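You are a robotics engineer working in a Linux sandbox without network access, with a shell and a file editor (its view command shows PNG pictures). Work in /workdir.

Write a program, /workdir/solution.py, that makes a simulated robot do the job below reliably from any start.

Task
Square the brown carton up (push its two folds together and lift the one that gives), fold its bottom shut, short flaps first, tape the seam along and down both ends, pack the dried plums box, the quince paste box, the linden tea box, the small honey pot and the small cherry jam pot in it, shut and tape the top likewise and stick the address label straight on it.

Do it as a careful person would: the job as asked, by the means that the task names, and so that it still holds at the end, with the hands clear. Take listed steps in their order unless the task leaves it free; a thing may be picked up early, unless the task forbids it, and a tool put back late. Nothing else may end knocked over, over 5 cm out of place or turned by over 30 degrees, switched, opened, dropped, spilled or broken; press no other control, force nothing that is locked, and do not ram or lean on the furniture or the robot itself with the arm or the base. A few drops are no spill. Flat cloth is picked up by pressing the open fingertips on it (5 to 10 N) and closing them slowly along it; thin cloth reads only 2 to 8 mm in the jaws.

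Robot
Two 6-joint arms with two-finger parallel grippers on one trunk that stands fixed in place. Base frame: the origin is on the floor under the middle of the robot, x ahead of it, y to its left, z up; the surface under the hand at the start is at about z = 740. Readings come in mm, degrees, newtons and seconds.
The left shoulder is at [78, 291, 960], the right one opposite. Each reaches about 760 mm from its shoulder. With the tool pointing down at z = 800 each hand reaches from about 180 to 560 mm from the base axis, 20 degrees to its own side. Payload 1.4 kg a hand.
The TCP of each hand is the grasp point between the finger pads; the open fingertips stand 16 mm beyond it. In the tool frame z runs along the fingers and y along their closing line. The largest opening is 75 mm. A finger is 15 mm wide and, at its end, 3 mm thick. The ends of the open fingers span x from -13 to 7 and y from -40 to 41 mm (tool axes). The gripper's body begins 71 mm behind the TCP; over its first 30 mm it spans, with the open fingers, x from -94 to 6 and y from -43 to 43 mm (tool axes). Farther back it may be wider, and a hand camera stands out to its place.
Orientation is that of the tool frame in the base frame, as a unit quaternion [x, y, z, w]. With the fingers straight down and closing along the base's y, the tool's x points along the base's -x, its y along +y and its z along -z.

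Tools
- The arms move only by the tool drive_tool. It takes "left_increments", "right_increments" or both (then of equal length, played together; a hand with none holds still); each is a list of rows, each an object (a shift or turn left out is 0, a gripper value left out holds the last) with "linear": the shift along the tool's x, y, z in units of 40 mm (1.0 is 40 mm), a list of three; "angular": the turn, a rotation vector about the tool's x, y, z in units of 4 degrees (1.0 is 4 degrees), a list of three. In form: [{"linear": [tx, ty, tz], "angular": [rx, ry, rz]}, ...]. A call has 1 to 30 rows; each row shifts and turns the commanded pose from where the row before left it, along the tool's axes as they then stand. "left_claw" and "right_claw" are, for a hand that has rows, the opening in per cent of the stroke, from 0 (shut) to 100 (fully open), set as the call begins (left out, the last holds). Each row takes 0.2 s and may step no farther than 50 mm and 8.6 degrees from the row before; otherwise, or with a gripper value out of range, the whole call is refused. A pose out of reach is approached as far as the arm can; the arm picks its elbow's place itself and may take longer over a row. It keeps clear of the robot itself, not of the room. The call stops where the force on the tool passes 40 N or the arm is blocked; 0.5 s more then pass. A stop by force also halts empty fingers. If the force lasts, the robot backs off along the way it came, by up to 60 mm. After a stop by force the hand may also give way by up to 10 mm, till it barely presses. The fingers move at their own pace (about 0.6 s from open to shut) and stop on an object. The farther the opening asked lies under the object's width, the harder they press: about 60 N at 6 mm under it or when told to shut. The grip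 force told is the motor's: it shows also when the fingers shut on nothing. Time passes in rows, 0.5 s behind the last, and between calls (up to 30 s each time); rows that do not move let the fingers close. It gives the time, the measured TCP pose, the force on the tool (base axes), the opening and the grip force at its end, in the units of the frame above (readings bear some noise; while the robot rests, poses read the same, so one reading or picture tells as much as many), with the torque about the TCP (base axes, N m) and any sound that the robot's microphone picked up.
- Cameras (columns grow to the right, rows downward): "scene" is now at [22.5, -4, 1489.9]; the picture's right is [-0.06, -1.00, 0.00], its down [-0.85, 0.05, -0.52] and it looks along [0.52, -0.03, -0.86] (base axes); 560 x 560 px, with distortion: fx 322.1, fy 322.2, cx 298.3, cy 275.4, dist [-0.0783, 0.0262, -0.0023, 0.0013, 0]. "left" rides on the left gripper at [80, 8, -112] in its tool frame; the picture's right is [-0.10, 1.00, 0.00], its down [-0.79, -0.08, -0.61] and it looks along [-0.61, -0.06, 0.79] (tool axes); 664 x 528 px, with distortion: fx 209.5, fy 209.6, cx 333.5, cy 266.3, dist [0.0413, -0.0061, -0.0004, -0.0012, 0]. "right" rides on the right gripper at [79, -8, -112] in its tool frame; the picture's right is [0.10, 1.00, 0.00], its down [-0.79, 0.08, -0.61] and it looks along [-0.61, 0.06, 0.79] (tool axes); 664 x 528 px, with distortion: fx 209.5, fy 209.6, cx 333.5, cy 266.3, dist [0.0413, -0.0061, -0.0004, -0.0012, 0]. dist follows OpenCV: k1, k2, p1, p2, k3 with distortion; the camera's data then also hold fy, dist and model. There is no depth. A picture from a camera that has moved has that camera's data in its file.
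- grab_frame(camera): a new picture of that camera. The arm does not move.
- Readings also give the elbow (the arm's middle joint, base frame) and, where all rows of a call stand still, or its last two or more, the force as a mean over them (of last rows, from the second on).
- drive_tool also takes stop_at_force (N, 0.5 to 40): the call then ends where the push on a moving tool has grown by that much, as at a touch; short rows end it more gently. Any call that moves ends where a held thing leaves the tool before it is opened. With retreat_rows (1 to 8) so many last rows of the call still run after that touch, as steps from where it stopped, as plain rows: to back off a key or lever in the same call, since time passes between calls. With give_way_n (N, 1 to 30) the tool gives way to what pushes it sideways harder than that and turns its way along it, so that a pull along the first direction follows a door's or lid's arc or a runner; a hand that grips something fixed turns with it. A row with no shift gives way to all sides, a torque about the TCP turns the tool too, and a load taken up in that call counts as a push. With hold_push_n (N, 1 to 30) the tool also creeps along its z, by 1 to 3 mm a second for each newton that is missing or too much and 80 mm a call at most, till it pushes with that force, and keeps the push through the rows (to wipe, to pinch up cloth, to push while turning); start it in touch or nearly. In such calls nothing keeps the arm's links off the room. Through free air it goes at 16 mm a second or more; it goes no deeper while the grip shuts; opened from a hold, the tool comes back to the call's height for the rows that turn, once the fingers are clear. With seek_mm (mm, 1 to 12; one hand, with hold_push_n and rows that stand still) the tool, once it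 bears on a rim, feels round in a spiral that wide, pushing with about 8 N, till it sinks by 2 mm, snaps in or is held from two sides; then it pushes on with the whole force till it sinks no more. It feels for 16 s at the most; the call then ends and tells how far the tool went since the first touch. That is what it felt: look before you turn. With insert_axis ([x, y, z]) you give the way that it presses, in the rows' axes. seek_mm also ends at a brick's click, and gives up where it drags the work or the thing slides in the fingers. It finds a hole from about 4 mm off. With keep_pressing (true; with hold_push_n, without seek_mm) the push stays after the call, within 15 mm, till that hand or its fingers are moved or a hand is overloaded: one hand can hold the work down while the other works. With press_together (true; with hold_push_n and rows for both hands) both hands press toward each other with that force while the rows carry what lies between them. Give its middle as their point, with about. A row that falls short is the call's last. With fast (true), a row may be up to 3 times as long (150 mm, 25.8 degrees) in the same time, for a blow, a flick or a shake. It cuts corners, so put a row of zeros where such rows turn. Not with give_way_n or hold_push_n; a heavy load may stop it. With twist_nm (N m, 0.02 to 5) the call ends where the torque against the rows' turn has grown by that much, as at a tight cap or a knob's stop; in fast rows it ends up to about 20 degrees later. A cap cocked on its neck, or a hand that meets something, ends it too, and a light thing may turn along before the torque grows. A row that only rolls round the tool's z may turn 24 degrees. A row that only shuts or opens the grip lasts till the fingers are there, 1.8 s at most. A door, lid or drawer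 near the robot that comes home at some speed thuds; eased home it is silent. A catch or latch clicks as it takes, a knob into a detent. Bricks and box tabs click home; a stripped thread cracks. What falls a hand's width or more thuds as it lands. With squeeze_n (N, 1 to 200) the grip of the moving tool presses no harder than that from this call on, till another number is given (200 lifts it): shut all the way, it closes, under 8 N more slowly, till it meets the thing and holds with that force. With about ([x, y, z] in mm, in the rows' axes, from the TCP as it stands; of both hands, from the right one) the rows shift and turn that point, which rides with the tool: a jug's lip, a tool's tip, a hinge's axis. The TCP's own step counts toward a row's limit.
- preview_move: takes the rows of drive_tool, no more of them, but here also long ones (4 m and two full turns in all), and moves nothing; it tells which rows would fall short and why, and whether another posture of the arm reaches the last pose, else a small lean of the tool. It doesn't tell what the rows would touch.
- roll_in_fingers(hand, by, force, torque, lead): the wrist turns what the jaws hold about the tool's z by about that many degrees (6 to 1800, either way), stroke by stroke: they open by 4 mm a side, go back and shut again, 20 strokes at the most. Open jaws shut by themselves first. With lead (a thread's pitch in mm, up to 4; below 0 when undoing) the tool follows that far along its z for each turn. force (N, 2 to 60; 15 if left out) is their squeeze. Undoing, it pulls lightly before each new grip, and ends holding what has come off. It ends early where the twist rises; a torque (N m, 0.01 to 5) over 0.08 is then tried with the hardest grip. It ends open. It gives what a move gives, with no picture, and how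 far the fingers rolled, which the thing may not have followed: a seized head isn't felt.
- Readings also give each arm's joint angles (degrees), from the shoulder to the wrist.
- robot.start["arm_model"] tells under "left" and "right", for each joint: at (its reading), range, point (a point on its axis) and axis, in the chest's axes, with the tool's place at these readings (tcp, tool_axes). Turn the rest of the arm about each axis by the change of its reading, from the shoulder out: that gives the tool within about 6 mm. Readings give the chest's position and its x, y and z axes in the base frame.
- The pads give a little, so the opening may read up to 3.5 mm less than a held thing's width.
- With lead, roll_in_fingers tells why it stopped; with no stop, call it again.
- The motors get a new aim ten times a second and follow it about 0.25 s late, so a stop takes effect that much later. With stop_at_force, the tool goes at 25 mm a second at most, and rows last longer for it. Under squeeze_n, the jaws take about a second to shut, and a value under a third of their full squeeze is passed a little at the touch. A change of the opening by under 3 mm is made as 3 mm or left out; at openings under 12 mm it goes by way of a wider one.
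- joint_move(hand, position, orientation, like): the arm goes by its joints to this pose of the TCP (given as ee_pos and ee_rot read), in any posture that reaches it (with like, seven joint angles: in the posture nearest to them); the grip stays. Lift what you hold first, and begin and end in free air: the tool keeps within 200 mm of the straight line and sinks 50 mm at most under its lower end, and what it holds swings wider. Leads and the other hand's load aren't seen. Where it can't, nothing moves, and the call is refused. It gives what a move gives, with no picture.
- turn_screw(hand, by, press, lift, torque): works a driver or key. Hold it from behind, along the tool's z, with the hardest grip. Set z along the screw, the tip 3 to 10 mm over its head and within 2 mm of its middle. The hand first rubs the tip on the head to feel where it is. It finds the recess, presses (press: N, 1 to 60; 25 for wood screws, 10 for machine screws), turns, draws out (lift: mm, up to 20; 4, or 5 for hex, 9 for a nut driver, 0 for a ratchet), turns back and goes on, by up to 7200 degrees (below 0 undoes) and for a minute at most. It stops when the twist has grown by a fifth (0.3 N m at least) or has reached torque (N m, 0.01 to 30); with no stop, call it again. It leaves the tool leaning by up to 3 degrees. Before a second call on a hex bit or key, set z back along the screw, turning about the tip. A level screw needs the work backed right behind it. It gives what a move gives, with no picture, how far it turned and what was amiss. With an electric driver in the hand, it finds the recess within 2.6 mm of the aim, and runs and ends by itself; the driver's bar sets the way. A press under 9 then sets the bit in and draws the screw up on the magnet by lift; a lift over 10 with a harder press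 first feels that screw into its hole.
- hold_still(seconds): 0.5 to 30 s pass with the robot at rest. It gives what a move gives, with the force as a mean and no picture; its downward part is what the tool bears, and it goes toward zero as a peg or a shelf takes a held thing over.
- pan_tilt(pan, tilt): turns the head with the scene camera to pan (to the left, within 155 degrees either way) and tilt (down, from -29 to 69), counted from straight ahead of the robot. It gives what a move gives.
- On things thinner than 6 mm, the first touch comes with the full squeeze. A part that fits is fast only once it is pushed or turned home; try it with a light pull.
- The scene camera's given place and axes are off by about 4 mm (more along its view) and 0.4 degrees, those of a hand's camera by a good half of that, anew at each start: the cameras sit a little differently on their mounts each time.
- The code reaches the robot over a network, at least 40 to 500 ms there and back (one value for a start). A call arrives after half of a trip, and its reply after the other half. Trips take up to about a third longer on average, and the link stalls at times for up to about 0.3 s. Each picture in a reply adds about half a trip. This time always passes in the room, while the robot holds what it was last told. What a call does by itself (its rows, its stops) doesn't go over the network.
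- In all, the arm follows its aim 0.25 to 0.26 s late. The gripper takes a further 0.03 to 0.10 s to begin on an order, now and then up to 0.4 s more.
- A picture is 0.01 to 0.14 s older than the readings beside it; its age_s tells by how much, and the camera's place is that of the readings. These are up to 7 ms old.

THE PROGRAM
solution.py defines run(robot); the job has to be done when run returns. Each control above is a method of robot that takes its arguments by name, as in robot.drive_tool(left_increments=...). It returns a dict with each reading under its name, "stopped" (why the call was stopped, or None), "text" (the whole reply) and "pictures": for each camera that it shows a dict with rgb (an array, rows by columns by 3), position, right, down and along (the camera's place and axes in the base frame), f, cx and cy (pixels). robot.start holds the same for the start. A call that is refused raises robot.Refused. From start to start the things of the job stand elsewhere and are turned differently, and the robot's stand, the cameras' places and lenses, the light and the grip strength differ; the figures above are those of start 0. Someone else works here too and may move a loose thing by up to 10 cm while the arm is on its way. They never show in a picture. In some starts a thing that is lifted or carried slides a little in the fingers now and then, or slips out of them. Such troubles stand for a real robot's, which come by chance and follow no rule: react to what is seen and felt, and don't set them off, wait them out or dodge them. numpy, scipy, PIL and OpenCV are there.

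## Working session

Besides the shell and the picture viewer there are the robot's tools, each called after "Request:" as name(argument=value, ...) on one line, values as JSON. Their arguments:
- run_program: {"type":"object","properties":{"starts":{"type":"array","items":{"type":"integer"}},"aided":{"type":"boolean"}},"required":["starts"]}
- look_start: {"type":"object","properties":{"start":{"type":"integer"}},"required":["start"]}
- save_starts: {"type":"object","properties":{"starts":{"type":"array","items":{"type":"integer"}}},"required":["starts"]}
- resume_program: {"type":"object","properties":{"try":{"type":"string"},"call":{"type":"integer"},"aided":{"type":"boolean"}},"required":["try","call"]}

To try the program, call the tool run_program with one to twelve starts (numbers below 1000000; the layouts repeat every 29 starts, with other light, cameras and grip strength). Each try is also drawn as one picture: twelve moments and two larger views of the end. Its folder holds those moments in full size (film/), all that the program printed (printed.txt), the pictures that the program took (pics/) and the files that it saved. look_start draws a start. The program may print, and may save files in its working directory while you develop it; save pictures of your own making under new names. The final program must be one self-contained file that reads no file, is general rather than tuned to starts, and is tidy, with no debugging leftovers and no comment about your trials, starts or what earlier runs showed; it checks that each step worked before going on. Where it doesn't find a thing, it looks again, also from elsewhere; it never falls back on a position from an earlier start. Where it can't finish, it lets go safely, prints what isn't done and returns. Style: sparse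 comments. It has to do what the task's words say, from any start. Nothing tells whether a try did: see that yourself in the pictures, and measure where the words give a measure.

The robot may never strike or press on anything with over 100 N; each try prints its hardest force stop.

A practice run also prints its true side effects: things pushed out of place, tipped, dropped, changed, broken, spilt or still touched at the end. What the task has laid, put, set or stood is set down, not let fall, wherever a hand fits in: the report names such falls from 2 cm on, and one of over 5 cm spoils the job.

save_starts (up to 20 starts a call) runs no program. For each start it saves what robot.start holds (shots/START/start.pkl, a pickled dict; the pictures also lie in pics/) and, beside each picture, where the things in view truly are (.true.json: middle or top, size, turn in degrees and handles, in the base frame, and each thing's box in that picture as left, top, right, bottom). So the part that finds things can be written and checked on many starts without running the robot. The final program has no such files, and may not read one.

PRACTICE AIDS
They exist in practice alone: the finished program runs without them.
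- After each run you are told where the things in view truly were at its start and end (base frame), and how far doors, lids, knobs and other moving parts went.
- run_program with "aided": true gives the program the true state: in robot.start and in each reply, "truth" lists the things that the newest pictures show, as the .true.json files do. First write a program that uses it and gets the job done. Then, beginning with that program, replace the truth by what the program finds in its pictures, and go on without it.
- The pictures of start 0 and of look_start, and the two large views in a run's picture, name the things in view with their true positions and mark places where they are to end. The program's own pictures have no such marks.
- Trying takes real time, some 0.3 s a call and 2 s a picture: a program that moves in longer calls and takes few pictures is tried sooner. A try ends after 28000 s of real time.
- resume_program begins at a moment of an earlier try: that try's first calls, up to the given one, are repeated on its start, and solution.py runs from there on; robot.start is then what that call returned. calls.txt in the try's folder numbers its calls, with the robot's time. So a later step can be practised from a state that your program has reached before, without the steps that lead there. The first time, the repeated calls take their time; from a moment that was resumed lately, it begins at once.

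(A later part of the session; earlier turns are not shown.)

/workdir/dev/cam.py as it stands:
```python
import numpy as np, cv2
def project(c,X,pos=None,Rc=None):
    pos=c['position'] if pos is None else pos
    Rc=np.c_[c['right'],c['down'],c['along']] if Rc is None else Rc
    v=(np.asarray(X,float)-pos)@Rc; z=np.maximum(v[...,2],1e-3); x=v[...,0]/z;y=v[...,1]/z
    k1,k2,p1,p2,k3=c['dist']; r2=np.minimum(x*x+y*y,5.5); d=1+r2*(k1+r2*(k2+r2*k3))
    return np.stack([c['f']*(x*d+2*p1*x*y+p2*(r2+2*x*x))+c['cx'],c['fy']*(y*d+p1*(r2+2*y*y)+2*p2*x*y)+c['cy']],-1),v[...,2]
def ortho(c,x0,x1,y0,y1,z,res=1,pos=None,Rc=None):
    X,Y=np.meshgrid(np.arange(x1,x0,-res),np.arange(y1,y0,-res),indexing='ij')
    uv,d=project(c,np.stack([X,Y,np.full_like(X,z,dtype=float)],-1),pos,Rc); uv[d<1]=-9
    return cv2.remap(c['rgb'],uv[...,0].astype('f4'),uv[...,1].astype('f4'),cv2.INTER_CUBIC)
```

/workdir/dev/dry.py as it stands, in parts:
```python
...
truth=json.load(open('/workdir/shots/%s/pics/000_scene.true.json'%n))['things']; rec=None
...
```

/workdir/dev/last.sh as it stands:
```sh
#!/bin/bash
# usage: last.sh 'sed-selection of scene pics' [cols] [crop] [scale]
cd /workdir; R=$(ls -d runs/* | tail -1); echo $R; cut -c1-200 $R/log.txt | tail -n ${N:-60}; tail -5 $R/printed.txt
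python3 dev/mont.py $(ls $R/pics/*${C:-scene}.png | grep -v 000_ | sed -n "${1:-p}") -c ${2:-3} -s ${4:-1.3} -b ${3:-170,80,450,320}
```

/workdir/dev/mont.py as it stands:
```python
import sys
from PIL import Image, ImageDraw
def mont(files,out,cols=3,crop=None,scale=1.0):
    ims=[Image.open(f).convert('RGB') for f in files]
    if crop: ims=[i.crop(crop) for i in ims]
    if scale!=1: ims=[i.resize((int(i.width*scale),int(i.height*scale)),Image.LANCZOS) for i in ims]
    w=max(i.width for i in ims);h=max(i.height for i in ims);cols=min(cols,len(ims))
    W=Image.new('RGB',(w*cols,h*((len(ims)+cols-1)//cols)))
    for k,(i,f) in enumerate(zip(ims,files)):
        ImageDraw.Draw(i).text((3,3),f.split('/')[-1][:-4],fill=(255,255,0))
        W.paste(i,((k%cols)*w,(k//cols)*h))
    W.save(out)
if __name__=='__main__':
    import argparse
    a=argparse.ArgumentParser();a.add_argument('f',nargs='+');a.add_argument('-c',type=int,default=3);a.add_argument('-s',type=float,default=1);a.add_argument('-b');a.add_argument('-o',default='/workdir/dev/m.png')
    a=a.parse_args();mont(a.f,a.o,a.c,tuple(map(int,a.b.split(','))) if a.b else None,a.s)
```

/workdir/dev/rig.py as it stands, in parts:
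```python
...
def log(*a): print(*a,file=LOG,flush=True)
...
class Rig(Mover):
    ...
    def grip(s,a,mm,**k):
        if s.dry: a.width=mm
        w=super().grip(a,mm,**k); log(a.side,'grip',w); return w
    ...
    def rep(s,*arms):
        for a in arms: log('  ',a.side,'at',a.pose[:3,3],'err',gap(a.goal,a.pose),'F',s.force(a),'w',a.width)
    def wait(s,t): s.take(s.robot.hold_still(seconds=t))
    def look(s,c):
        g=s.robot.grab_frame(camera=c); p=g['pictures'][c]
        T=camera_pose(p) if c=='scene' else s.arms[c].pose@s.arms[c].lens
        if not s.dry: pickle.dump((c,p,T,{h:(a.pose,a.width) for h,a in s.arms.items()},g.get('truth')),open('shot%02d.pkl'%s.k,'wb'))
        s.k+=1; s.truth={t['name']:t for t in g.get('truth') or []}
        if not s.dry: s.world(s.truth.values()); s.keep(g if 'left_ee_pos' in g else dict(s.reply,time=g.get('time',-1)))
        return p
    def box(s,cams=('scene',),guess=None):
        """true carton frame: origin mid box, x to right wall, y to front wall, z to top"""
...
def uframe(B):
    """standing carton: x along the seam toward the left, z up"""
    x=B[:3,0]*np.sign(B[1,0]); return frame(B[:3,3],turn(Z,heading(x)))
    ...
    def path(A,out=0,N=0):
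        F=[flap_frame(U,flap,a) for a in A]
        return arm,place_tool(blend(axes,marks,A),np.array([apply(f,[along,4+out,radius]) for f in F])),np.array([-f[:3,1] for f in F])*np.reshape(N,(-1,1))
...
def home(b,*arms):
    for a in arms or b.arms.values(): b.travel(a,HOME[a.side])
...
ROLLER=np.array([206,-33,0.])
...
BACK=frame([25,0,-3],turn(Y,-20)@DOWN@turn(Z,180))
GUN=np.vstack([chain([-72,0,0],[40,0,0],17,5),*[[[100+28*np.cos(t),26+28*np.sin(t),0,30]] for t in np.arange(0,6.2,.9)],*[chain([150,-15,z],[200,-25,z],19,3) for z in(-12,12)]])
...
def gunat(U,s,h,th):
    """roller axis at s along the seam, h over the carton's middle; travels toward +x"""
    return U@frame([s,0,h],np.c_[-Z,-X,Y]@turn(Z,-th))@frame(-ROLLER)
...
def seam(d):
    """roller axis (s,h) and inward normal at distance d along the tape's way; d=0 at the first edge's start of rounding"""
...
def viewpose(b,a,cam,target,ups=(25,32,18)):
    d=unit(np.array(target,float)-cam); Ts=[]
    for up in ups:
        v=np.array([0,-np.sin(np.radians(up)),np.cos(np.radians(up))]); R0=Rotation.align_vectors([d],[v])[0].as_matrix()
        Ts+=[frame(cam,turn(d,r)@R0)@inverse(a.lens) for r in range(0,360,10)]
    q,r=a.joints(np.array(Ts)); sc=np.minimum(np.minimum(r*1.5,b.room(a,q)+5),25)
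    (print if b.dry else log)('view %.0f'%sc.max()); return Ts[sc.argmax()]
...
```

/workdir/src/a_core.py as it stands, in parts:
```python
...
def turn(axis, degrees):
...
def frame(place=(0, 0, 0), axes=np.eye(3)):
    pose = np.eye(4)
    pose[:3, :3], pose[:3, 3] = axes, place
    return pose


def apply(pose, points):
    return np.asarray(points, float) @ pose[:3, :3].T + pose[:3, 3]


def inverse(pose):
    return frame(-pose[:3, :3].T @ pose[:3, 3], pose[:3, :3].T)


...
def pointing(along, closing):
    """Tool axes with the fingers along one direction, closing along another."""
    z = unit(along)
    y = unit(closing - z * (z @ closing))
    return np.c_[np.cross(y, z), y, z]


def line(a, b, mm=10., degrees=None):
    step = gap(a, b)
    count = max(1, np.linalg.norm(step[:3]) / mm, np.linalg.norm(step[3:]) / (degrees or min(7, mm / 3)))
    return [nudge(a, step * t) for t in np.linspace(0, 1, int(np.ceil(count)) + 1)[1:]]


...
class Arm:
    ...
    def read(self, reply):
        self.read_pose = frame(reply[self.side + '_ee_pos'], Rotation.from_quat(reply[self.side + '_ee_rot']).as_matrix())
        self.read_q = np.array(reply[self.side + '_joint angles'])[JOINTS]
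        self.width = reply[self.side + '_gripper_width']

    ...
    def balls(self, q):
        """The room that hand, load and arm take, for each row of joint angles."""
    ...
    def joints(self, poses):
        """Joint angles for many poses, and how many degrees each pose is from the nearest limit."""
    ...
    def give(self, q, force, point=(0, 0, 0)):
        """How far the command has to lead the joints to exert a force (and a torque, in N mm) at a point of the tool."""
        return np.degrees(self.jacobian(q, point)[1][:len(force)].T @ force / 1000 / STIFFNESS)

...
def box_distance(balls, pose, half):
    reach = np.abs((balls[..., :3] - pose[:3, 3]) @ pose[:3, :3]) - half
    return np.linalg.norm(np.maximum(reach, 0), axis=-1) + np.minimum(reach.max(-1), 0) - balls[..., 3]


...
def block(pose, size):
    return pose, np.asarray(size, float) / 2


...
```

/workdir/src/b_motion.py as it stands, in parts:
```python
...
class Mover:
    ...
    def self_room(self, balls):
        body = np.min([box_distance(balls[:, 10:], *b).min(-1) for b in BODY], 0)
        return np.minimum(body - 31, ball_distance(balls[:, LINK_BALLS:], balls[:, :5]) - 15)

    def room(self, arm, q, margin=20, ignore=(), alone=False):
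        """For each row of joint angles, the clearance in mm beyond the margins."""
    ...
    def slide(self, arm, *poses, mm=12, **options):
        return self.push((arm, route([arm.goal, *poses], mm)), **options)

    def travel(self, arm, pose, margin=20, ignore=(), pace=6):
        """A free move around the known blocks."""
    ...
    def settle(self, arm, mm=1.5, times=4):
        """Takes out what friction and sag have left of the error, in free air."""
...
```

Request:
resume_program(try="070_start12", call=797, aided=true)

```text
start 12: the program ran to its end; ended at 1452 s after 219 calls; force stops 0; side effects: none; picture: runs/071_start12/film.png
truly, at the start (base frame, mm): brown carton middle [440.0, 25.0, 742.0], turned -90.0 degrees; dried plums box middle [327.0, 244.0, 758.0], turned 77.0 degrees; brown carton inside top [395.0, 25.0, 818.0], turned -90.0 degrees; quince paste box middle [357.0, 420.0, 754.0], turned -6.0 degrees; linden tea box middle [530.0, 435.0, 760.0], turned -176.0 degrees; small honey pot middle [483.0, -488.0, 761.0], turned 83.0 degrees; small cherry jam pot middle [563.0, -473.0, 761.0], turned 130.0 degrees; address label middle [550.0, 240.0, 815.0], turned -90.0 degrees; red tape gun middle [456.0, -341.0, 769.0], turned 2.0 degrees; brown carton left bottom flap middle [355.0, 60.0, 748.0], turned to 0.0 degrees (shut 90.0, open 0.0); brown carton front bottom flap middle [351.0, 25.0, 742.0], turned to 0.0 degrees (shut 90.0, open 0.0); brown carton left wall middle [440.0, 60.0, 748.0], turned to 2.0 degrees (shut 90.0, open 0.0); brown carton right bottom flap middle [355.0, -160.0, 744.0], turned to -0.0 degrees (shut 90.0, open 0.0); brown carton left top flap middle [525.0, 60.0, 748.0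], turned to 0.0 degrees (shut 90.0, open 0.0); brown carton back bottom flap middle [351.0, -125.0, 751.0], turned to 0.0 degrees (shut 90.0, open 0.0); label feeder middle [576.0, 240.0, 777.0], turned -90.0 degrees
truly, at the end (base frame, mm): brown carton middle [515.0, -67.0, 792.0], turned -43.0 degrees; dried plums box middle [518.0, -129.0, 765.0], turned 136.0 degrees; quince paste box middle [496.0, -118.0, 803.0], turned -42.0 degrees; linden tea box middle [481.0, -183.0, 767.0], turned 143.0 degrees; address label middle [556.0, 243.0, 815.0], turned -90.0 degrees; brown carton back top flap middle [437.0, -152.0, 843.0], turned to 90.2 degrees (shut 90.0, open 0.0); brown carton back wall middle [411.0, -180.0, 792.0], turned to 90.6 degrees (shut 90.0, open 0.0); brown carton left top flap middle [409.0, -73.0, 839.0], turned to 90.0 degrees (shut 90.0, open 0.0); brown carton right top flap middle [517.0, -174.0, 839.0], turned to 90.0 degrees (shut 90.0, open 0.0); brown carton front top flap middle [489.0, -95.0, 843.0], turned to 90.3 degrees (shut 90.0, open 0.0); brown carton left wall middle [381.0, -47.0, 792.0], turned to 89.4 degrees (shut 90.0, open 0.0); brown carton right wall middle [545.0, -200.0, 792.0], turned to 89.4 degrees (shut 90.0, open 0.0); label feeder middle [576.0, 240.0, 777.0], turned -90.0 degrees; red tape gun middle [348.0, -503.0, 769.0], turned -100.0 degrees
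truly, parts that move: brown carton left bottom flap turns from 90 (shut) to 0 (open) degrees: 0 at the start, 0 to 0 on the way, 0 at the end; brown carton front bottom flap turns from 90 (shut) to 0 (open) degrees: 0 at the start, 0 to 0 on the way, 0 at the end; brown carton left wall turns from 90 (shut) to 0 (open) degrees: 2 at the start, 2 to 89.5 on the way, 89.4 at the end; brown carton right bottom flap turns from 90 (shut) to 0 (open) degrees: -0 at the start, -0 to 89.7 on the way, 89.7 at the end; brown carton left top flap turns from 90 (shut) to 0 (open) degrees: 0 at the start, 0 to 90 on the way, 90 at the end; brown carton back bottom flap turns from 90 (shut) to 0 (open) degrees: 0 at the start, 0 to 0 on the way, 0 at the end; brown carton back top flap turns from 90 (shut) to 0 (open) degrees: 1.4 at the start, 0.4 to 90.3 on the way, 90.2 at the end; brown carton right top flap turns from 90 (shut) to 0 (open) degrees: 63.2 at the start, 63.2 to 96.9 on the way, 90 at the end
```

```bash
cd /workdir; N=70 dev/last.sh '4p;5p;6p;7p;8p;9p;10p;11p;12p' 3 200,80,440,300 1.4 | grep -v grip; grep -n "hold_still" runs/071*/calls.txt | tail -3
```

```text
runs/071_start12
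resumed /workdir/runs/070_start12/state.pkl
#0 t=1190 BOX a=87.4 [ 469.7 -109.4  792. ] x [ 79. -61.  -0.] z [  0.   0. 100.] res 0.4 bt=40 lt=83 rt=88
8 [-97.   0.  58.] [ 98.5   0.  -17.4] [-17.4   0.  -98.5]
#1 t=1202 BOX a=87.4 [ 494.6 -141.4  792. ] x [ 83. -55.   0.] z [  0.   0. 100.] res 0.5 bt=40 lt=83 rt=88
#2 t=1207 BOX a=89.5 [ 501.  -144.7  792.1] x [ 84. -54.   0.] z [ -0.   0. 100.] res 0.4 bt=35 ft=36 lt=86 rb=90 rt=86
#3 t=1212 BOX a=89.5 [ 501.  -144.7  792.1] x [ 84. -54.   0.] z [ -0.   0. 100.] res 0.4 bt=35 ft=78 lt=89 rb=90 rt=89
#4 t=1223 BOX a=89.5 [ 462.4 -122.9  792. ] x [ 73. -68.  -0.] z [  0.   0. 100.] res 0.5 bt=35 ft=41 lt=86 rt=86
TWO 12
#5 t=1243 BOX a=89.5 [ 462.4 -122.9  792. ] x [ 73. -68.  -0.] z [  0.   0. 100.] res 0.5 bt=90 ft=89 lt=90 rt=90
WARN line 10 right red tape gun -33
felt -1.8233496988431057 -4.270138391765042
-48/4.0:(-122,5.2)
-39/4.0:(-123,8.4) -29/4.0:(-122,15.5)*RIP -20/4.0:(-122,28.9)*RIP -10/4.0:(-122,40.7)
-10/0.0:(-126,44.7)
2/0.0:(-126,56.0) 15/0.0:(-120,71.6) 27/0.0:(-107,67.0)
27/0.0:(-107,66.4) 27/0.0:(-108,66.2) 27/1.0:(-108,65.9) 27/2.5:(-107,65.4) 27/4.0:(-108,65.2)
47/6.0:(-90,64.6)*RIP 67/6.0:(-67,64.3)*RIP 87/6.0:(-46,63.9)*RIP 107/6.0:(-24,63.8)*RIP 122/6.0:(-9,63.7)*RIP
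#6 t=1334 BOX a=89.5 [ 462.5 -123.   792. ] x [ 73. -68.  -0.] z [  0.  -0. 100.] res 0.5 bt=90 ft=90 lt=90 rt=90
140/6.0:(16,63.5)*RIP 159/6.0:(29,63.6)*RIP 178/6.0:(48,63.9)*RIP 198/6.0:(66,64.2)*RIP 217/6.0:(81,64.7)*RIP 237/6.0:(102,65.7)*RIP
237/1.0:(101,67.0)
#7 t=1358 BOX a=89.4 [ 462.4 -123.   792. ] x [ 73. -68.  -0.] z [  0.  -0. 100.] res 0.5 bt=90 ft=90 lt=90 rt=90
dh 3.7374061430064813
steady 35 [ 10.  -52.   52.5] (lean 60 to -98, x to 161)
#8 t=1376 BOX a=89.4 [ 462.4 -123.   792. ] x [ 73. -68.  -0.] z [  0.  -0. 100.] res 0.5 bt=90 ft=90 lt=90 rt=90
237/0.0:(102,69.3)
251/0.0:(126,59.8) 265/0.0:(133,50.9) 280/0.0:(129,36.6)
280/0.0:(130,37.4) 280/0.0:(129,37.7) 280/1.0:(119,37.7) 280/2.5:(118,37.9) 280/4.0:(118,38.0)*RIP
286/4.0:(117,35.5) 292/4.0:(118,31.2) 298/4.0:(118,20.4) 304/4.0:(118,15.9) 310/4.0:(118,8.7)
#9 t=1400 BOX a=89.5 [ 462.5 -123.   792. ] x [ 73. -68.  -0.] z [  0.   0. 100.] res 0.5 bt=90 ft=90 lt=90 rt=90
310/2.0:(119,6.4) 310/0.0:(122,4.8)
310/0.0:(138,7.3) 310/0.0:(155,6.9)
#10 t=1416 BOX a=89.4 [ 462.4 -123.   792. ] x [ 73. -68.  -0.] z [  0.  -0. 100.] res 0.5 bt=90 ft=90 lt=90 rt=90
   TEXT heard: snap
#11 t=1450 BOX a=89.4 [ 462.4 -123.   792. ] x [ 73. -68.  -0.] z [  0.   0. 100.] res 0.5 bt=90 ft=90 lt=90 rt=90
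822:822 1225.0 s hold_still
831:831 1244.7 s hold_still
1016:1016 1451.4 s hold_still
```

View /workdir/dev/m.png

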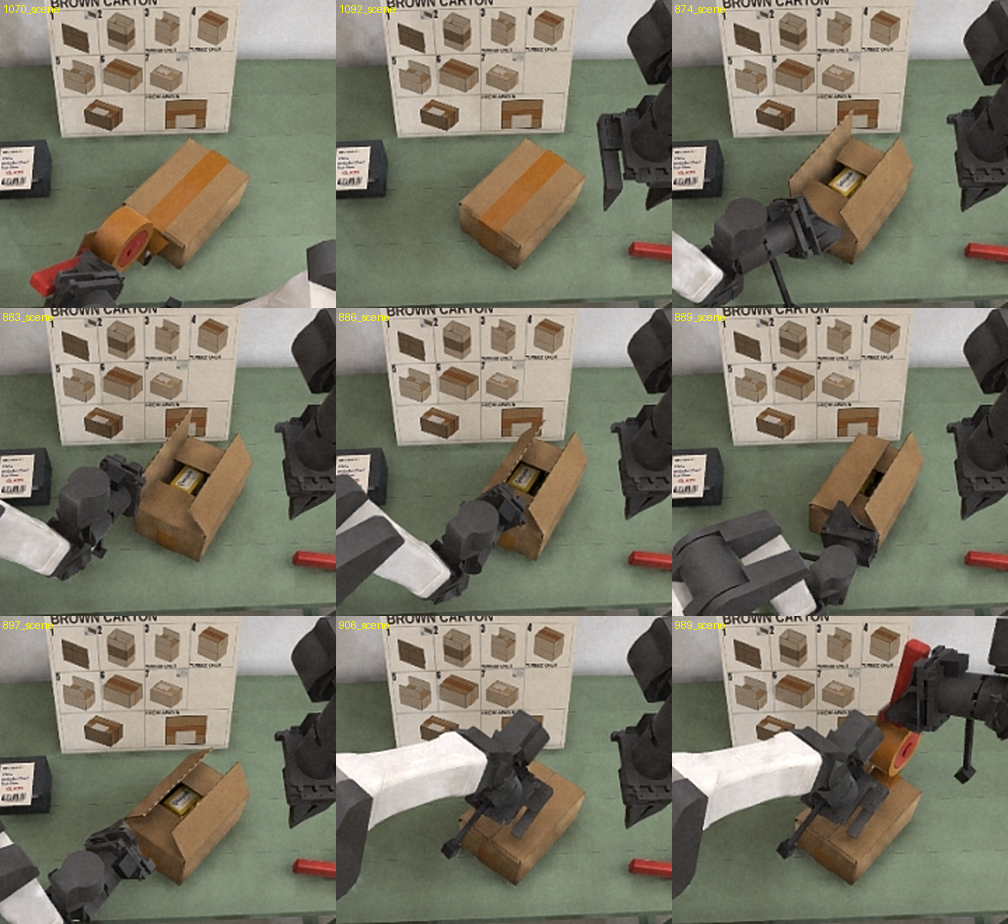

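```bash
cd /workdir
sed -i 's/$(ls $R\/pics\/\*${C:-scene}.png/$(ls -v $R\/pics\/*${C:-scene}.png/' dev/last.sh
cat > solution.py <<'E'
import sys; sys.path.insert(0,'/workdir/dev')
from rig import *
def run(robot):
    b=Rig(robot); L,R=b.left,b.right
    U=uframe(b.box())
    b.travel(R,viewpose(b,R,apply(U,[-230,60,130]),apply(U,[-113,0,0]))); b.look('right'); home(b,R)
    b.travel(L,viewpose(b,L,apply(U,[250,-70,130]),apply(U,[113,0,0]))); b.look('left')
    b.travel(L,viewpose(b,L,np.array([400,330,900.]),[520,243,800])); b.look('left')
    b.travel(L,viewpose(b,L,np.array([520,440,880.]),[540,243,800])); b.look('left')
    home(b,L); b.wait(.5)
E
python3 dev/dry.py 71 1016
```

```text
view -6
TROUBLE the right hand cannot reach a pose [('solution.py', 6), ('b_motion.py', 109)]
row 0 of 1 q [   5.1   58.2   44.    84.9   57.8 -109.7] at [ 535.3 -203.7  868.7]
```

```bash
cd /workdir; sed -i 's/apply(U,\[-230,60,130\])/apply(U,[-190,120,150])/' solution.py; python3 dev/dry.py 71 1016
```

```text
view 25
view 25
view 25
view 20
dry ok
```

Request:
resume_program(try="071_start12", call=1016, aided=true)

```text
start 12: the program ran to its end; ended at 1486 s after 18 calls; force stops 0; side effects: none; picture: runs/072_start12/film.png
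truly, at the start (base frame, mm): brown carton middle [440.0, 25.0, 742.0], turned -90.0 degrees; dried plums box middle [327.0, 244.0, 758.0], turned 77.0 degrees; brown carton inside top [395.0, 25.0, 818.0], turned -90.0 degrees; quince paste box middle [357.0, 420.0, 754.0], turned -6.0 degrees; linden tea box middle [530.0, 435.0, 760.0], turned -176.0 degrees; small honey pot middle [483.0, -488.0, 761.0], turned 83.0 degrees; small cherry jam pot middle [563.0, -473.0, 761.0], turned 130.0 degrees; address label middle [550.0, 240.0, 815.0], turned -90.0 degrees; red tape gun middle [456.0, -341.0, 769.0], turned 2.0 degrees; brown carton left bottom flap middle [355.0, 60.0, 748.0], turned to 0.0 degrees (shut 90.0, open 0.0); brown carton front bottom flap middle [351.0, 25.0, 742.0], turned to 0.0 degrees (shut 90.0, open 0.0); brown carton left wall middle [440.0, 60.0, 748.0], turned to 2.0 degrees (shut 90.0, open 0.0); brown carton right bottom flap middle [355.0, -160.0, 744.0], turned to -0.0 degrees (shut 90.0, open 0.0); brown carton left top flap middle [525.0, 60.0, 748.0], turned to 0.0 degrees (shut 90.0, open 0.0); brown carton back bottom flap middle [351.0, -125.0, 751.0], turned to 0.0 degrees (shut 90.0, open 0.0); label feeder middle [576.0, 240.0, 777.0], turned -90.0 degrees
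truly, at the end (base frame, mm): brown carton middle [515.0, -67.0, 792.0], turned -43.0 degrees; address label middle [556.0, 243.0, 815.0], turned -90.0 degrees; brown carton back top flap middle [437.0, -152.0, 843.0], turned to 90.2 degrees (shut 90.0, open 0.0); brown carton back wall middle [411.0, -180.0, 792.0], turned to 90.6 degrees (shut 90.0, open 0.0); brown carton left top flap middle [409.0, -73.0, 839.0], turned to 90.0 degrees (shut 90.0, open 0.0); brown carton right top flap middle [517.0, -174.0, 839.0], turned to 90.0 degrees (shut 90.0, open 0.0); brown carton front top flap middle [489.0, -95.0, 843.0], turned to 90.3 degrees (shut 90.0, open 0.0); brown carton left wall middle [381.0, -47.0, 792.0], turned to 89.4 degrees (shut 90.0, open 0.0); label feeder middle [576.0, 240.0, 777.0], turned -90.0 degrees; red tape gun middle [348.0, -503.0, 769.0], turned -100.0 degrees
truly, parts that move: brown carton left bottom flap turns from 90 (shut) to 0 (open) degrees: 0 at the start, 0 to 89.7 on the way, 89.7 at the end; brown carton front bottom flap turns from 90 (shut) to 0 (open) degrees: 0 at the start, 0 to 90 on the way, 90 at the end; brown carton left wall turns from 90 (shut) to 0 (open) degrees: 2 at the start, 2 to 89.5 on the way, 89.4 at the end; brown carton right bottom flap turns from 90 (shut) to 0 (open) degrees: -0 at the start, -0 to -0 on the way, -0 at the end; brown carton left top flap turns from 90 (shut) to 0 (open) degrees: 0 at the start, 0 to 90 on the way, 90 at the end; brown carton back bottom flap turns from 90 (shut) to 0 (open) degrees: 0 at the start, 0 to 0 on the way, 0 at the end; brown carton back top flap turns from 90 (shut) to 0 (open) degrees: 39.7 at the start, 35.3 to 90.3 on the way, 90.2 at the end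; brown carton back wall turns from 90 (shut) to 0 (open) degrees: 92.6 at the start, 90.5 to 92.6 on the way, 90.6 at the end
```

```bash
cd /workdir; python3 dev/mont.py $(ls -v runs/072*/pics/*.png | grep -v "000_\|scene" | tail -4) -c 2 -b 130,0,530,300 -s 1.6
```

```text
(no output)
```

View /workdir/dev/m.png

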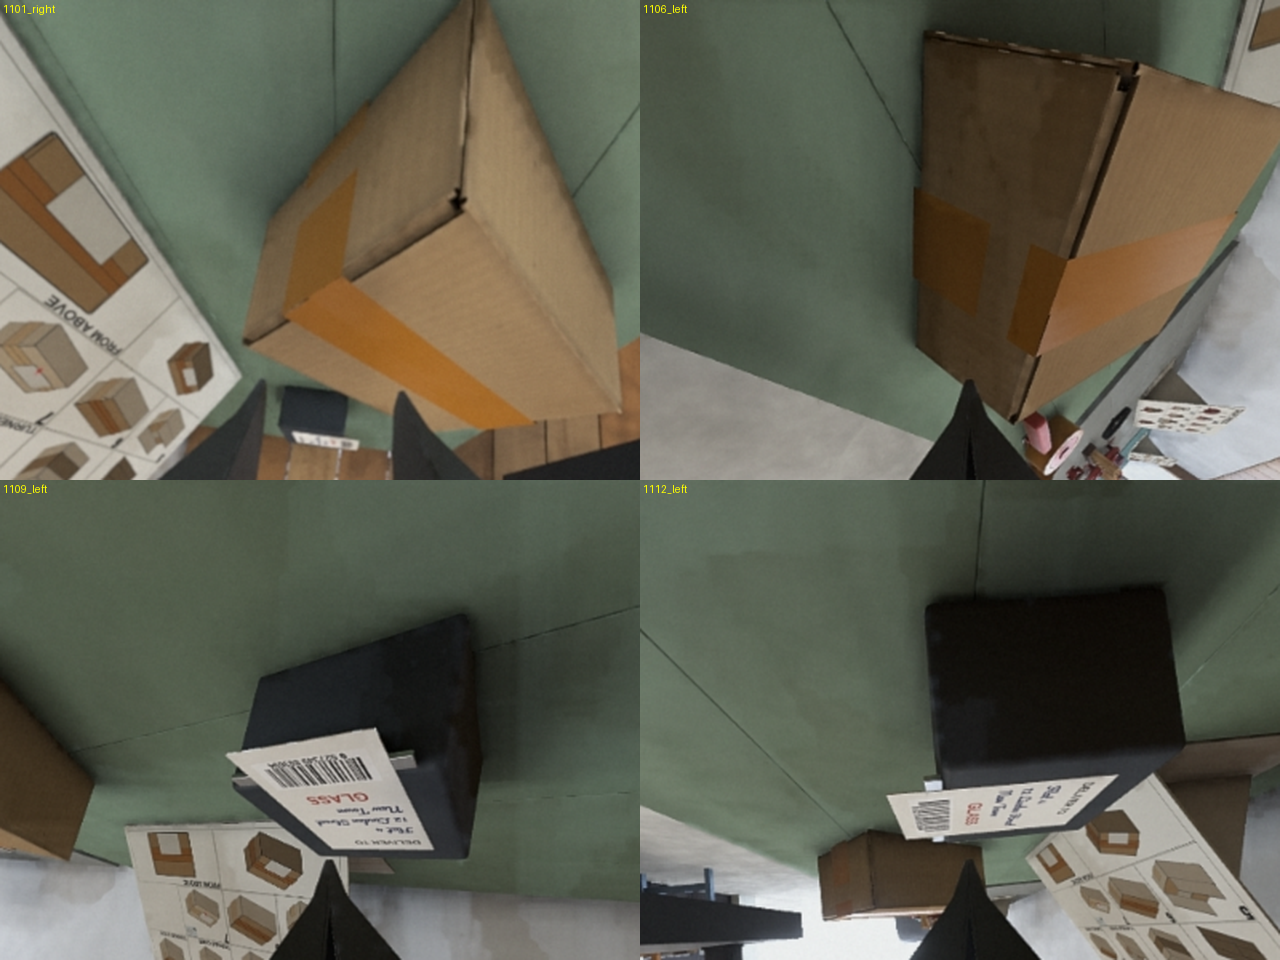

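```bash
cd /workdir; cat > dev/s1.py <<'E'
from tsearch import *
R=b.right; R.width=22
b.blocks['leaf']=[block(frame([790,-50,880]),[80,420,280])]
def sc(U,hold,T1,T2):
    R.load=np.c_[apply(inverse(hold),GUN[:,:3]),GUN[:,3]]
    K=[(-48,T1,16),(-48,T1,0),(Q/2,T1,20),(125,T1,0),(END-Q-9,max(T2,-50),0),(END-Q/2,T2,5),(END+15,T2,0),(END+45,T2,0),(END+45,T2,30)]
    T=np.array([gunat(U,*(seam(d)[0]-o*seam(d)[1])[[0,2]],th)@hold for d,th,o in K]); q,r=R.joints(T)
    n=np.array([U[:3,:3]@seam(d)[1]*(5 if o==0 else 0) for d,th,o in K]); pt=apply(inverse(hold),ROLLER)
    q2=q+np.array([R.give(a,f,pt)+R.give(a,Z*4.5,apply(inverse(hold),[76,14,5])) for a,f in zip(q,n)])-R.offset
    r2=np.minimum(q2-R.limits[:,0],R.limits[:,1]-q2).min(1)
    return np.minimum.reduce([r*2,r2*2+2,b.self_room(R.balls(q2)),b.room(R,q,0,alone=True)+10])
res=[]
for z in(792.3,866):
  for T2 in(-56,-62,-68):
    res=[]
    for x in(440,465,490,515):
      for y in(-60,-110,-160):
        for h in(125,132,139,146,153):
          for lean in(10,20,30):
            for T1 in(5,-10):
                s=sc(frame([x,y,z],turn(Z,h)),frame([25,0,-3],turn(Y,-lean)@DOWN@turn(Z,180)),T1,T2); res.append((round(s.min()),x,y,h,lean,T1,s.argmin()))
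    res.sort(reverse=True); print(z,T2,*[tuple(map(int,r)) for r in res[:6]]); print('    now',sc(frame([465,-115,z],turn(Z,139)),BACK,5,T2))
E
cd dev; python3 s1.py
```

```text
792.3 -56 (50, 515, -60, 132, 30, 5, 8) (50, 515, -60, 132, 30, -10, 8) (50, 515, -110, 132, 30, -10, 8) (50, 515, -160, 132, 30, -10, 8) (50, 515, -160, 125, 30, 5, 6) (50, 515, -160, 125, 30, -10, 6)
    now [52.9 52.9 67.1 88.5 59.  30.  36.2 26.7  4.8]
792.3 -62 (36, 515, -110, 125, 30, 5, 8) (36, 515, -110, 125, 30, -10, 8) (36, 515, -160, 125, 30, 5, 8) (36, 515, -160, 125, 30, -10, 8) (35, 515, -60, 125, 30, 5, 6) (35, 515, -60, 125, 30, -10, 6)
    now [52.9 52.9 67.1 88.5 59.  18.4 24.6  4.8 -9.2]
792.3 -68 (6, 515, -60, 125, 30, 5, 8) (6, 515, -60, 125, 30, -10, 8) (6, 515, -110, 125, 30, 5, 8) (6, 515, -110, 125, 30, -10, 8) (6, 515, -160, 125, 30, 5, 8) (6, 515, -160, 125, 30, -10, 8)
    now [ 52.9  52.9  67.1  88.5  59.    6.3   5.8 -20.9 -31.3]
866 -56 (71, 515, -160, 125, 10, -10, 8) (66, 515, -60, 125, 10, 5, 8) (66, 515, -60, 125, 10, -10, 8) (66, 515, -160, 132, 10, -10, 7) (66, 515, -160, 125, 20, 5, 8) (66, 515, -160, 125, 20, -10, 8)
    now [66.4 56.8 63.3 88.5 59.  30.  36.1 36.1  9.2]
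866 -62 (63, 515, -160, 125, 10, 5, 8) (63, 515, -160, 125, 10, -10, 8) (62, 515, -60, 125, 10, 5, 8) (62, 515, -60, 125, 10, -10, 8) (61, 515, -110, 125, 10, 5, 8) (61, 515, -110, 125, 10, -10, 8)
    now [66.4 56.8 63.3 88.5 59.  18.  24.5 24.6 -4.9]
866 -68 (57, 515, -60, 125, 10, 5, 8) (57, 515, -60, 125, 10, -10, 8) (57, 515, -110, 125, 10, 5, 8) (57, 515, -110, 125, 10, -10, 8) (55, 515, -160, 125, 20, 5, 8) (55, 515, -160, 125, 20, -10, 8)
    now [ 66.4  56.8  63.3  88.5  59.    6.   13.4  13.4 -17. ]
```

```bash
cd /workdir; ls runs/072*/ runs/072*/film; python3 -c "
from PIL import Image
im=Image.open('runs/072_start12/film.png'); print(im.size); w,h=im.size; im.crop((0,int(h*.52),w,h)).save('dev/m.png')"
```

```text
runs/072_start12/:
calls.txt
film
film.png
log.txt
pics
printed.txt
shot00.pkl
shot01.pkl
shot02.pkl
shot03.pkl
shot04.pkl
solution.py
state.pkl

runs/072_start12/film:
00_1188s.png
01_1188s.png
02_1254s.png
03_1254s.png
04_1320s.png
05_1320s.png
06_1390s.png
07_1390s.png
08_1452s.png
09_1452s.png
10_1486s.png
11_1486s.png
(1280, 1000)
```

View /workdir/dev/m.png

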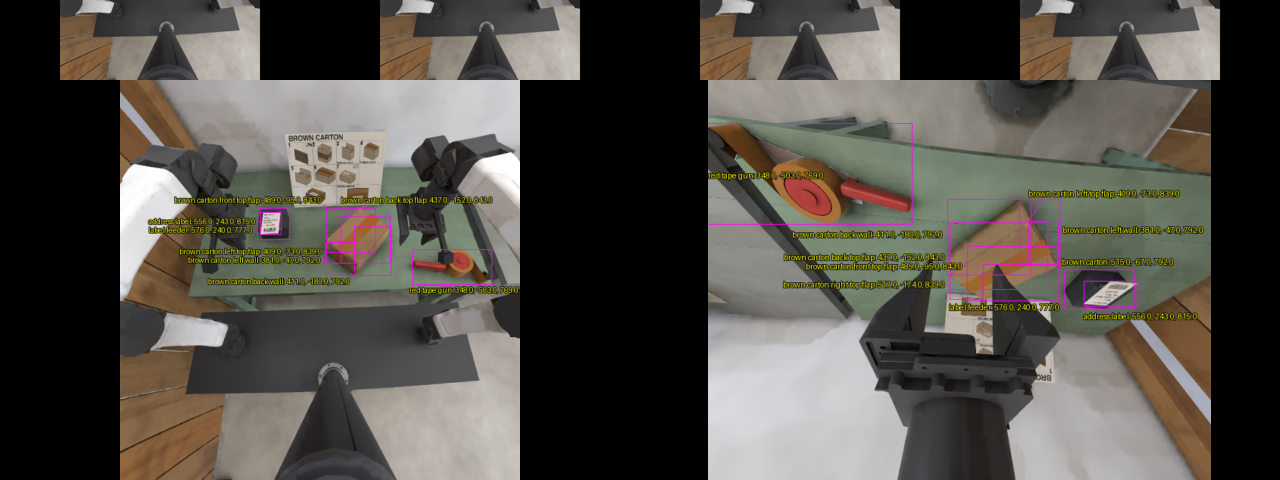

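View /workdir/dev/sheet.png

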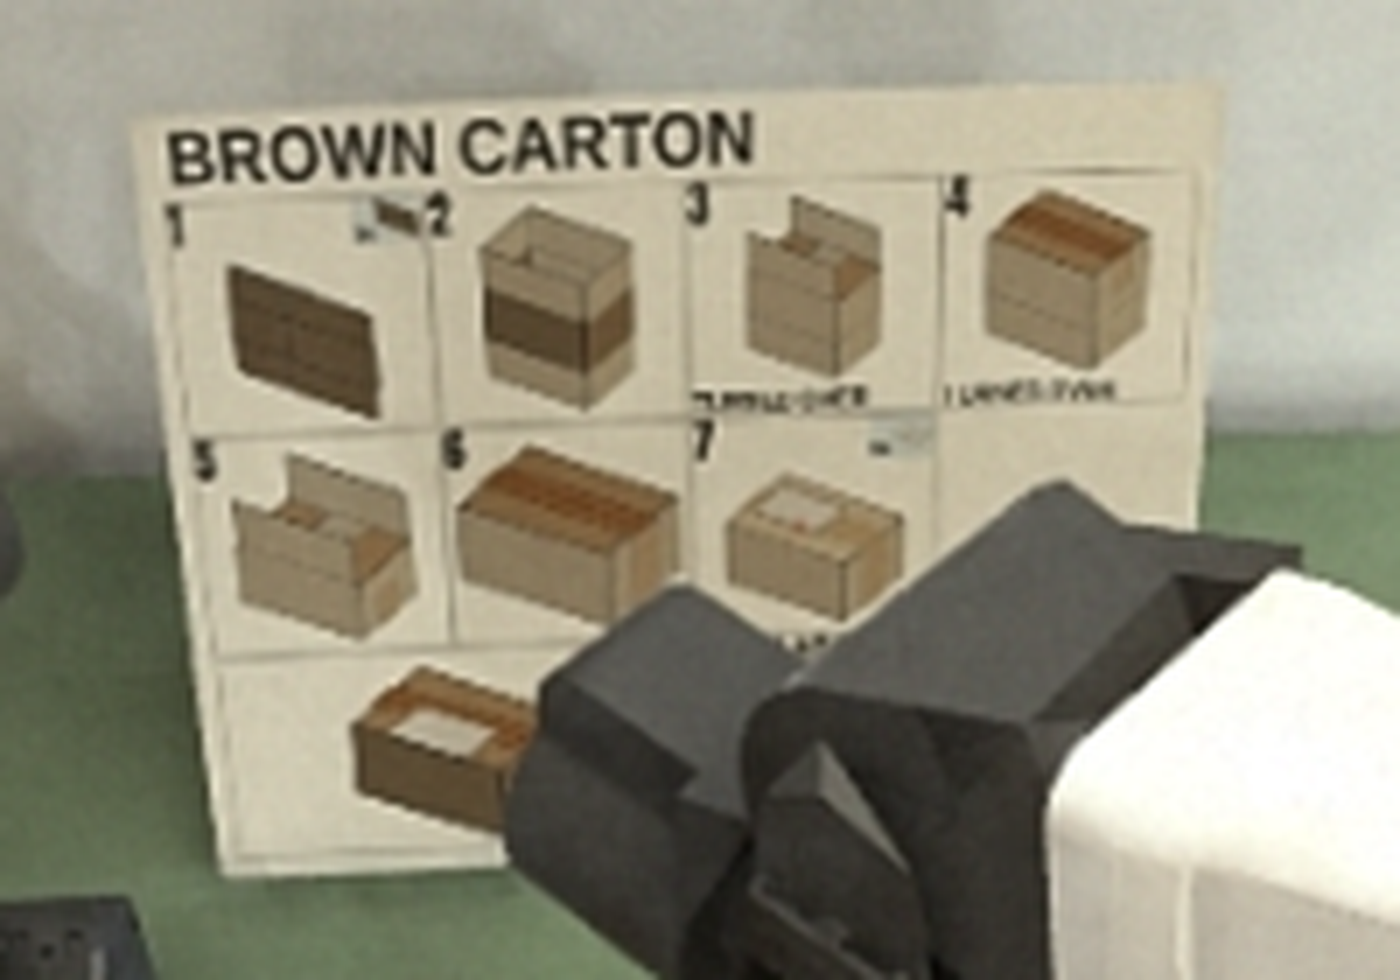

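```bash
cd /workdir; cat > dev/lay.py <<'E'
import json,glob,pickle
def layout(n):
    T={}
    for f in sorted(glob.glob('/workdir/shots/%d/pics/*.true.json'%n)):
        T.update({t['name']:t for t in json.load(open(f))['things']})
    return T
E
cat > dev/s1.py <<'E'
from tsearch import *
from lay import layout
L=b.left; L.width=20
G=np.array(list(itertools.product((-24,0,24),range(-80,81,10),(0,10,20,30,40),(0,180))),float)
# label frame: x along the label toward the feeder's back, origin at its free end
holds=np.array([frame([16,o,0],turn(Y,d)@turn(Z,p)@pointing(X,Z)@turn(Z,f))@frame([1,0,-14]) for o,p,d,f in G])
for n in range(29):
    T=layout(n); t=T.get('address label')
    if not t: print(n,'-'); continue
    F=frame(t['centre'],turn(Z,t['yaw']+90))@frame([-57,0,0]); fd=T.get('label feeder')
    fb=block(F@frame([83,0,-38]),[120,120,74]); b.blocks['f']=[fb]
    o=[]
    for a in(L,):
        a.width=20; S=np.full(len(G),30.)
        for back in(0,35):
            q,r=a.joints(F@holds@frame([0,0,-back])); ok=r>0; S=np.minimum(S,r*1.5); bl=a.balls(q[ok])
            S[ok]=np.min([S[ok],b.room(a,q[ok],0,['f'],alone=True),box_distance(bl,*fb).min(-1)*3],0)
        for d in(0,10,20,30,40):
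            k=np.where(G[:,2]==d,S-np.abs(G[:,1])*.03,-99).argmax(); o.append('%3.0f(%3d,%3d,%3d)'%(S[k],*G[k,[0,1,3]]))
    print('%2d'%n,t['centre'][:2],t['yaw'],fd and apply(inverse(F),fd['centre'])[:2],*o)
E
cd dev; python3 s1.py
```

```text
 0 [550.0, 240.0] -90.0 [83.  0.]   1(  0, 50,  0)  16(-24, 30,  0)  28(-24, 10,  0)  30(-24,  0,  0)  27(-24,  0,180)
 1 [611.0, 343.0] -90.0 None   6( 24,-40,180)  18( 24,-20,180)  29( 24,  0,180)  30(-24,  0,  0)  27(-24,  0,180)
 2 [555.0, 275.0] -73.0 None   4(-24, 30,  0)  22(-24, 10,  0)  30(-24,  0,  0)  30(-24,  0,  0)  27(-24,  0,  0)
 3 [464.0, 301.0] -65.0 [83.4 -0.2] -18( 24, 40,180)  22(-24, 10,  0)  30(-24,  0,  0)  30(-24,  0,  0)  27(-24,  0,  0)
 4 [428.0, 308.0] -87.0 [83.  -0.4]  -3( 24, 60,180)  10(  0, 40,  0)  19( 24, 40,  0)  25(-24, 30,  0)  23(-24, 20,  0)
 5 [587.0, 280.0] -95.0 None   4(-24, 50,  0)  15(  0,-30,180)  28( 24,-10,180)  30(-24,  0,  0)  27(-24,  0,180)
 6 [524.0, 295.0] -102.0 [83.5  0.5]  -4( 24,-40,180)  15(-24,-30,180)  28(  0,-10,180)  30(  0,  0,180)  27(-24,  0,180)
 7 [504.0, 270.0] -93.0 [83.1 -0.6]  -9( 24, 60,  0)  13(  0, 40,  0)  24(-24, 20,  0)  28(-24, 10,  0)  27(-24,  0,180)
 8 [614.0, 339.0] -82.0 None   6(-24, 40,  0)  18(-24, 20,  0)  29(-24,  0,  0)  30(-24,  0,  0)  27(-24,  0,180)
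 9 [537.0, 247.0] -76.0 None   1(-24, 30,  0)  20(-24, 10,  0)  30(-24,  0,  0)  30(-24,  0,  0)  27(-24,  0,  0)
10 [432.0, 249.0] -59.0 [83.1  0.7]  -6( 24, 20,180)  14(-24,  0,  0)  29(  0,  0,  0)  30(-24,  0,  0)  27(-24,  0,  0)
11 [526.0, 226.0] -83.0 [83.3  0.8]  -1(  0, 40,  0)  19(-24, 20,  0)  29(-24,  0,  0)  30(-24,  0,  0)  27(  0,  0,180)
12 [550.0, 240.0] -90.0 [83.  0.]   1(  0, 50,  0)  16(-24, 30,  0)  28(-24, 10,  0)  30(-24,  0,  0)  27(-24,  0,180)
13 [427.0, 347.0] -117.0 [82.5  0.6]  -7(  0,-20,  0)  14( 24,  0,180)  28( 24,  0,180)  30(  0,  0,180)  27( 24,  0,180)
14 [611.0, 290.0] -86.0 None   6(-24, 40,  0)  19(-24, 20,  0)  29(-24,  0,  0)  30(-24,  0,  0)  27(-24,  0,180)
15 [614.0, 323.0] -78.0 None   6(-24, 40,  0)  19(-24, 20,  0)  30(-24,  0,  0)  30(-24,  0,  0)  27(-24,  0,180)
16 [673.0, 290.0] -109.0 None  12(-24,-20,180)  25( 24,  0,180)  30(-24,  0,180)  30(-24,  0,180)  27( 24,  0,180)
17 [539.0, 254.0] -99.0 [83.3  0.1]  -2( 24,-50,180)  15( 24,-30,180)  24(-24,-20,180)  30(  0,  0,180)  27(-24,  0,180)
18 [492.0, 284.0] -52.0 [82.6  0.3]  -7(-24, 10,  0)  22( 24,  0,  0)  30(-24,  0,  0)  30(-24,  0,  0)  27(-24,  0,  0)
19 [573.0, 237.0] -59.0 [83.1  0.7]  12(-24, 10,  0)  25(-24,  0,  0)  30(-24,  0,  0)  30(-24,  0,  0)  27(-24,  0,  0)
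20 [550.0, 290.0] -90.0 [83.  0.]  -0(-24, 50,  0)  14(-24, 30,  0)  25(-24, 20,  0)  30(-24,  0,  0)  27(-24,  0,180)
21 [500.0, 323.0] -89.0 [83.  -0.5] -12( 24,-50,180)  13(-24, 40,  0)  24( 24,-20,180)  28( 24,-10,180)  27(  0,  0,180)
22 [499.0, 321.0] -79.0 None  -9(-24,-70,180)  16(-24, 30,  0)  25(-24, 20,  0)  28(-24, 10,  0)  27(-24,  0,  0)
23 [546.0, 217.0] -76.0 None   3(  0, 30,  0)  22(-24, 10,  0)  30(-24,  0,  0)  30(-24,  0,  0)  27(-24,  0,  0)
24 [661.0, 363.0] -105.0 None  13( 24,-10,180)  25( 24,  0,180)  30(-24,  0,180)  30(-24,  0,180)  27( 24,  0,180)
25 [554.0, 299.0] -92.0 [83.  -0.1]   2( 24,-50,180)  15( 24,-30,180)  25(-24, 20,  0)  30(-24,  0,  0)  27(-24,  0,180)
26 [584.0, 372.0] -72.0 None   6(-24, 40,  0)  19(-24, 20,  0)  30(-24,  0,  0)  30(-24,  0,  0)  27(-24,  0,180)
27 [526.0, 260.0] -122.0 [83.1 -0.2]  -5( 24,-20,180)  22( 24,-10,180)  30(-24,  0,180)  30(-24,  0,180)  27( 24,  0,180)
28 [537.0, 275.0] -85.0 [83.1 -0.3]  -2(  0, 50,  0)  16(-24, 30,  0)  28(-24, 10,  0)  30(-24,  0,  0)  27(-24,  0,180)
```

```bash
cd /workdir; cat dev/view.py | cut -c1-220; cat > dev/s3.py <<'E'
import sys,pickle; sys.path[:0]=['/workdir/src','/workdir/dev']
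from c_stroke import *
from PIL import Image,ImageDraw
def ortho(f,F,w,h,s):
    c,p,T,hs,tr=pickle.load(open(f,'rb')); K=np.array([[p['f'],0,p['cx']],[0,p.get('fy',p['f']),p['cy']],[0,0,1]])
    u,v=np.meshgrid(np.arange(-w*s,w*s)/s,-np.arange(-h*s,h*s)/s); P=apply(inverse(T)@F,np.c_[u.ravel(),v.ravel(),0*u.ravel()])
    uv=cv2.projectPoints(P,np.zeros(3),np.zeros(3),K,np.array(p['dist'],float))[0].reshape(*u.shape,2).astype('f4')
    im=Image.fromarray(cv2.remap(np.asarray(p['rgb'],np.uint8),uv[...,0],uv[...,1],cv2.INTER_CUBIC)); d=ImageDraw.Draw(im)
    for k in range(-w//10*10,w,10): d.line([(k+w)*s,0,(k+w)*s,12 if k%50 else 30],fill=(255,255,0))
    for k in range(-h//10*10,h,10): d.line([0,(h-k)*s,12 if k%50 else 30,(h-k)*s],fill=(255,255,0))
    return im
if __name__=='__main__':
    a=ortho('/workdir/runs/072_start12/shot03.pkl',frame([550,243,815]),80,70,4); b=ortho('/workdir/runs/072_start12/shot04.pkl',frame([550,243,815]),80,70,4)
    W=Image.new('RGB',(1280,560)); W.paste(a,(0,0)); W.paste(b,(640,0)); W.save('/workdir/dev/m.png')
E
python3 dev/s3.py
```

```text
import sys; sys.path[:0]=['/workdir/src','/workdir/dev']
from a_core import *
from cam import project
import pickle
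from PIL import Image, ImageDraw
def plane(c,T,F,u0,u1,v0,v1,res=.25,grid=10,w=0):
    """orthophoto of plane F (u right, v up)"""
    U,V=np.meshgrid(np.arange(u0,u1,res),np.arange(v1,v0,-res))
    uv,d=project(c,apply(F,np.stack([U,V,U*0+w],-1)),T[:3,3],T[:3,:3]); uv[d<1]=-9
    im=Image.fromarray(cv2.remap(c['rgb'],uv[...,0].astype('f4'),uv[...,1].astype('f4'),cv2.INTER_CUBIC));D=ImageDraw.Draw(im)
    for u in range(int(np.ceil(u0/grid)*grid),u1,grid):
        D.text(((u-u0)/res-6,0),str(u),fill=(255,255,0))
        for v in range(int(np.ceil(v0/grid)*grid),v1,grid):
            D.ellipse([(u-u0)/res-1,(v1-v)/res-1,(u-u0)/res+1,(v1-v)/res+1],fill=(0,255,255))
            if u<u0+grid: D.text((0,(v1-v)/res-5),str(v),fill=(255,255,0))
    return np.array(im)
```

View /workdir/dev/m.png

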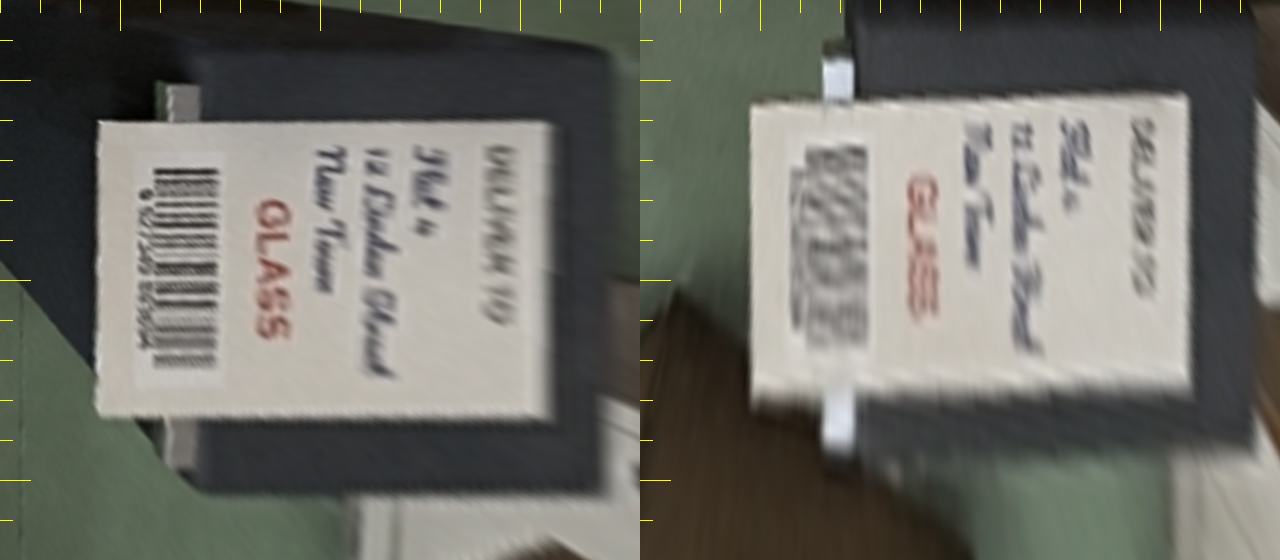

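```bash
cd /workdir; cat > solution.py <<'E'
import sys; sys.path.insert(0,'/workdir/dev')
from rig import *
def run(robot):
    b=Rig(robot); L,R=b.left,b.right
    U=uframe(b.box()); t=b.truth.get('address label',dict(centre=[556,243,815],yaw=-90))
    F=frame(t['centre'],turn(Z,t['yaw']+90))@frame([-57,0,0])
    b.blocks.pop('label feeder',None); b.blocks['feeder']=[block(F@frame([83,0,-38]),[120,120,74])]
    H=frame([14,0,0],turn(Y,25)@pointing(X,Z))@frame([1,0,-15]); T=F@H
    b.travel(R,viewpose(b,R,np.array([470,60,900.]),[500,243,815]))
    b.grip(L,24); b.travel(L,frame([-35,0,0])@T,margin=10); b.settle(L); b.slide(L,T,mm=5); b.settle(L); b.rep(L)
    def see():
        for c in('right','left'):
            b.look(c)
            if 'address label' in b.truth: t=b.truth['address label']; log(c,{k:v for k,v in t.items() if k not in('box','name','size')})
        b.rep(L)
    see(); b.grip(L,0); see()
    b.slide(L,frame([-5,0,20])@T,mm=3); see()
    b.slide(L,frame([-10,0,50])@T,mm=4); see()
    b.slide(L,frame([-20,0,110])@T,mm=5); see(); b.wait(.5)
E
python3 dev/dry.py 71 1016
```

```text
view 25
WARN line 10 arms -22
WARN line 10 arms -21
WARN line 17 arms -32
WARN line 18 arms -40
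WARN line 19 arms -28
dry ok
```

```bash
cd /workdir; sed -i 's/np.array(\[470,60,900.\]),\[500,243,815\]/np.array([540,30,870.]),[510,243,835]/' solution.py; python3 - <<'E'
s=open('/workdir/solution.py').read()
s=s.replace("    b.travel(R,viewpose(b,R,np.array([540,30,870.]),[510,243,835]))\n","")
s=s.replace("b.settle(L); b.rep(L)\n","b.settle(L); b.rep(L)\n    b.travel(R,viewpose(b,R,np.array([540,20,900.]),[510,243,835]))\n")
open('/workdir/solution.py','w').write(s)
E
python3 dev/dry.py 71 1016
```

```text
view 10
WARN line 18 arms 28
WARN line 19 arms 23
dry ok
```

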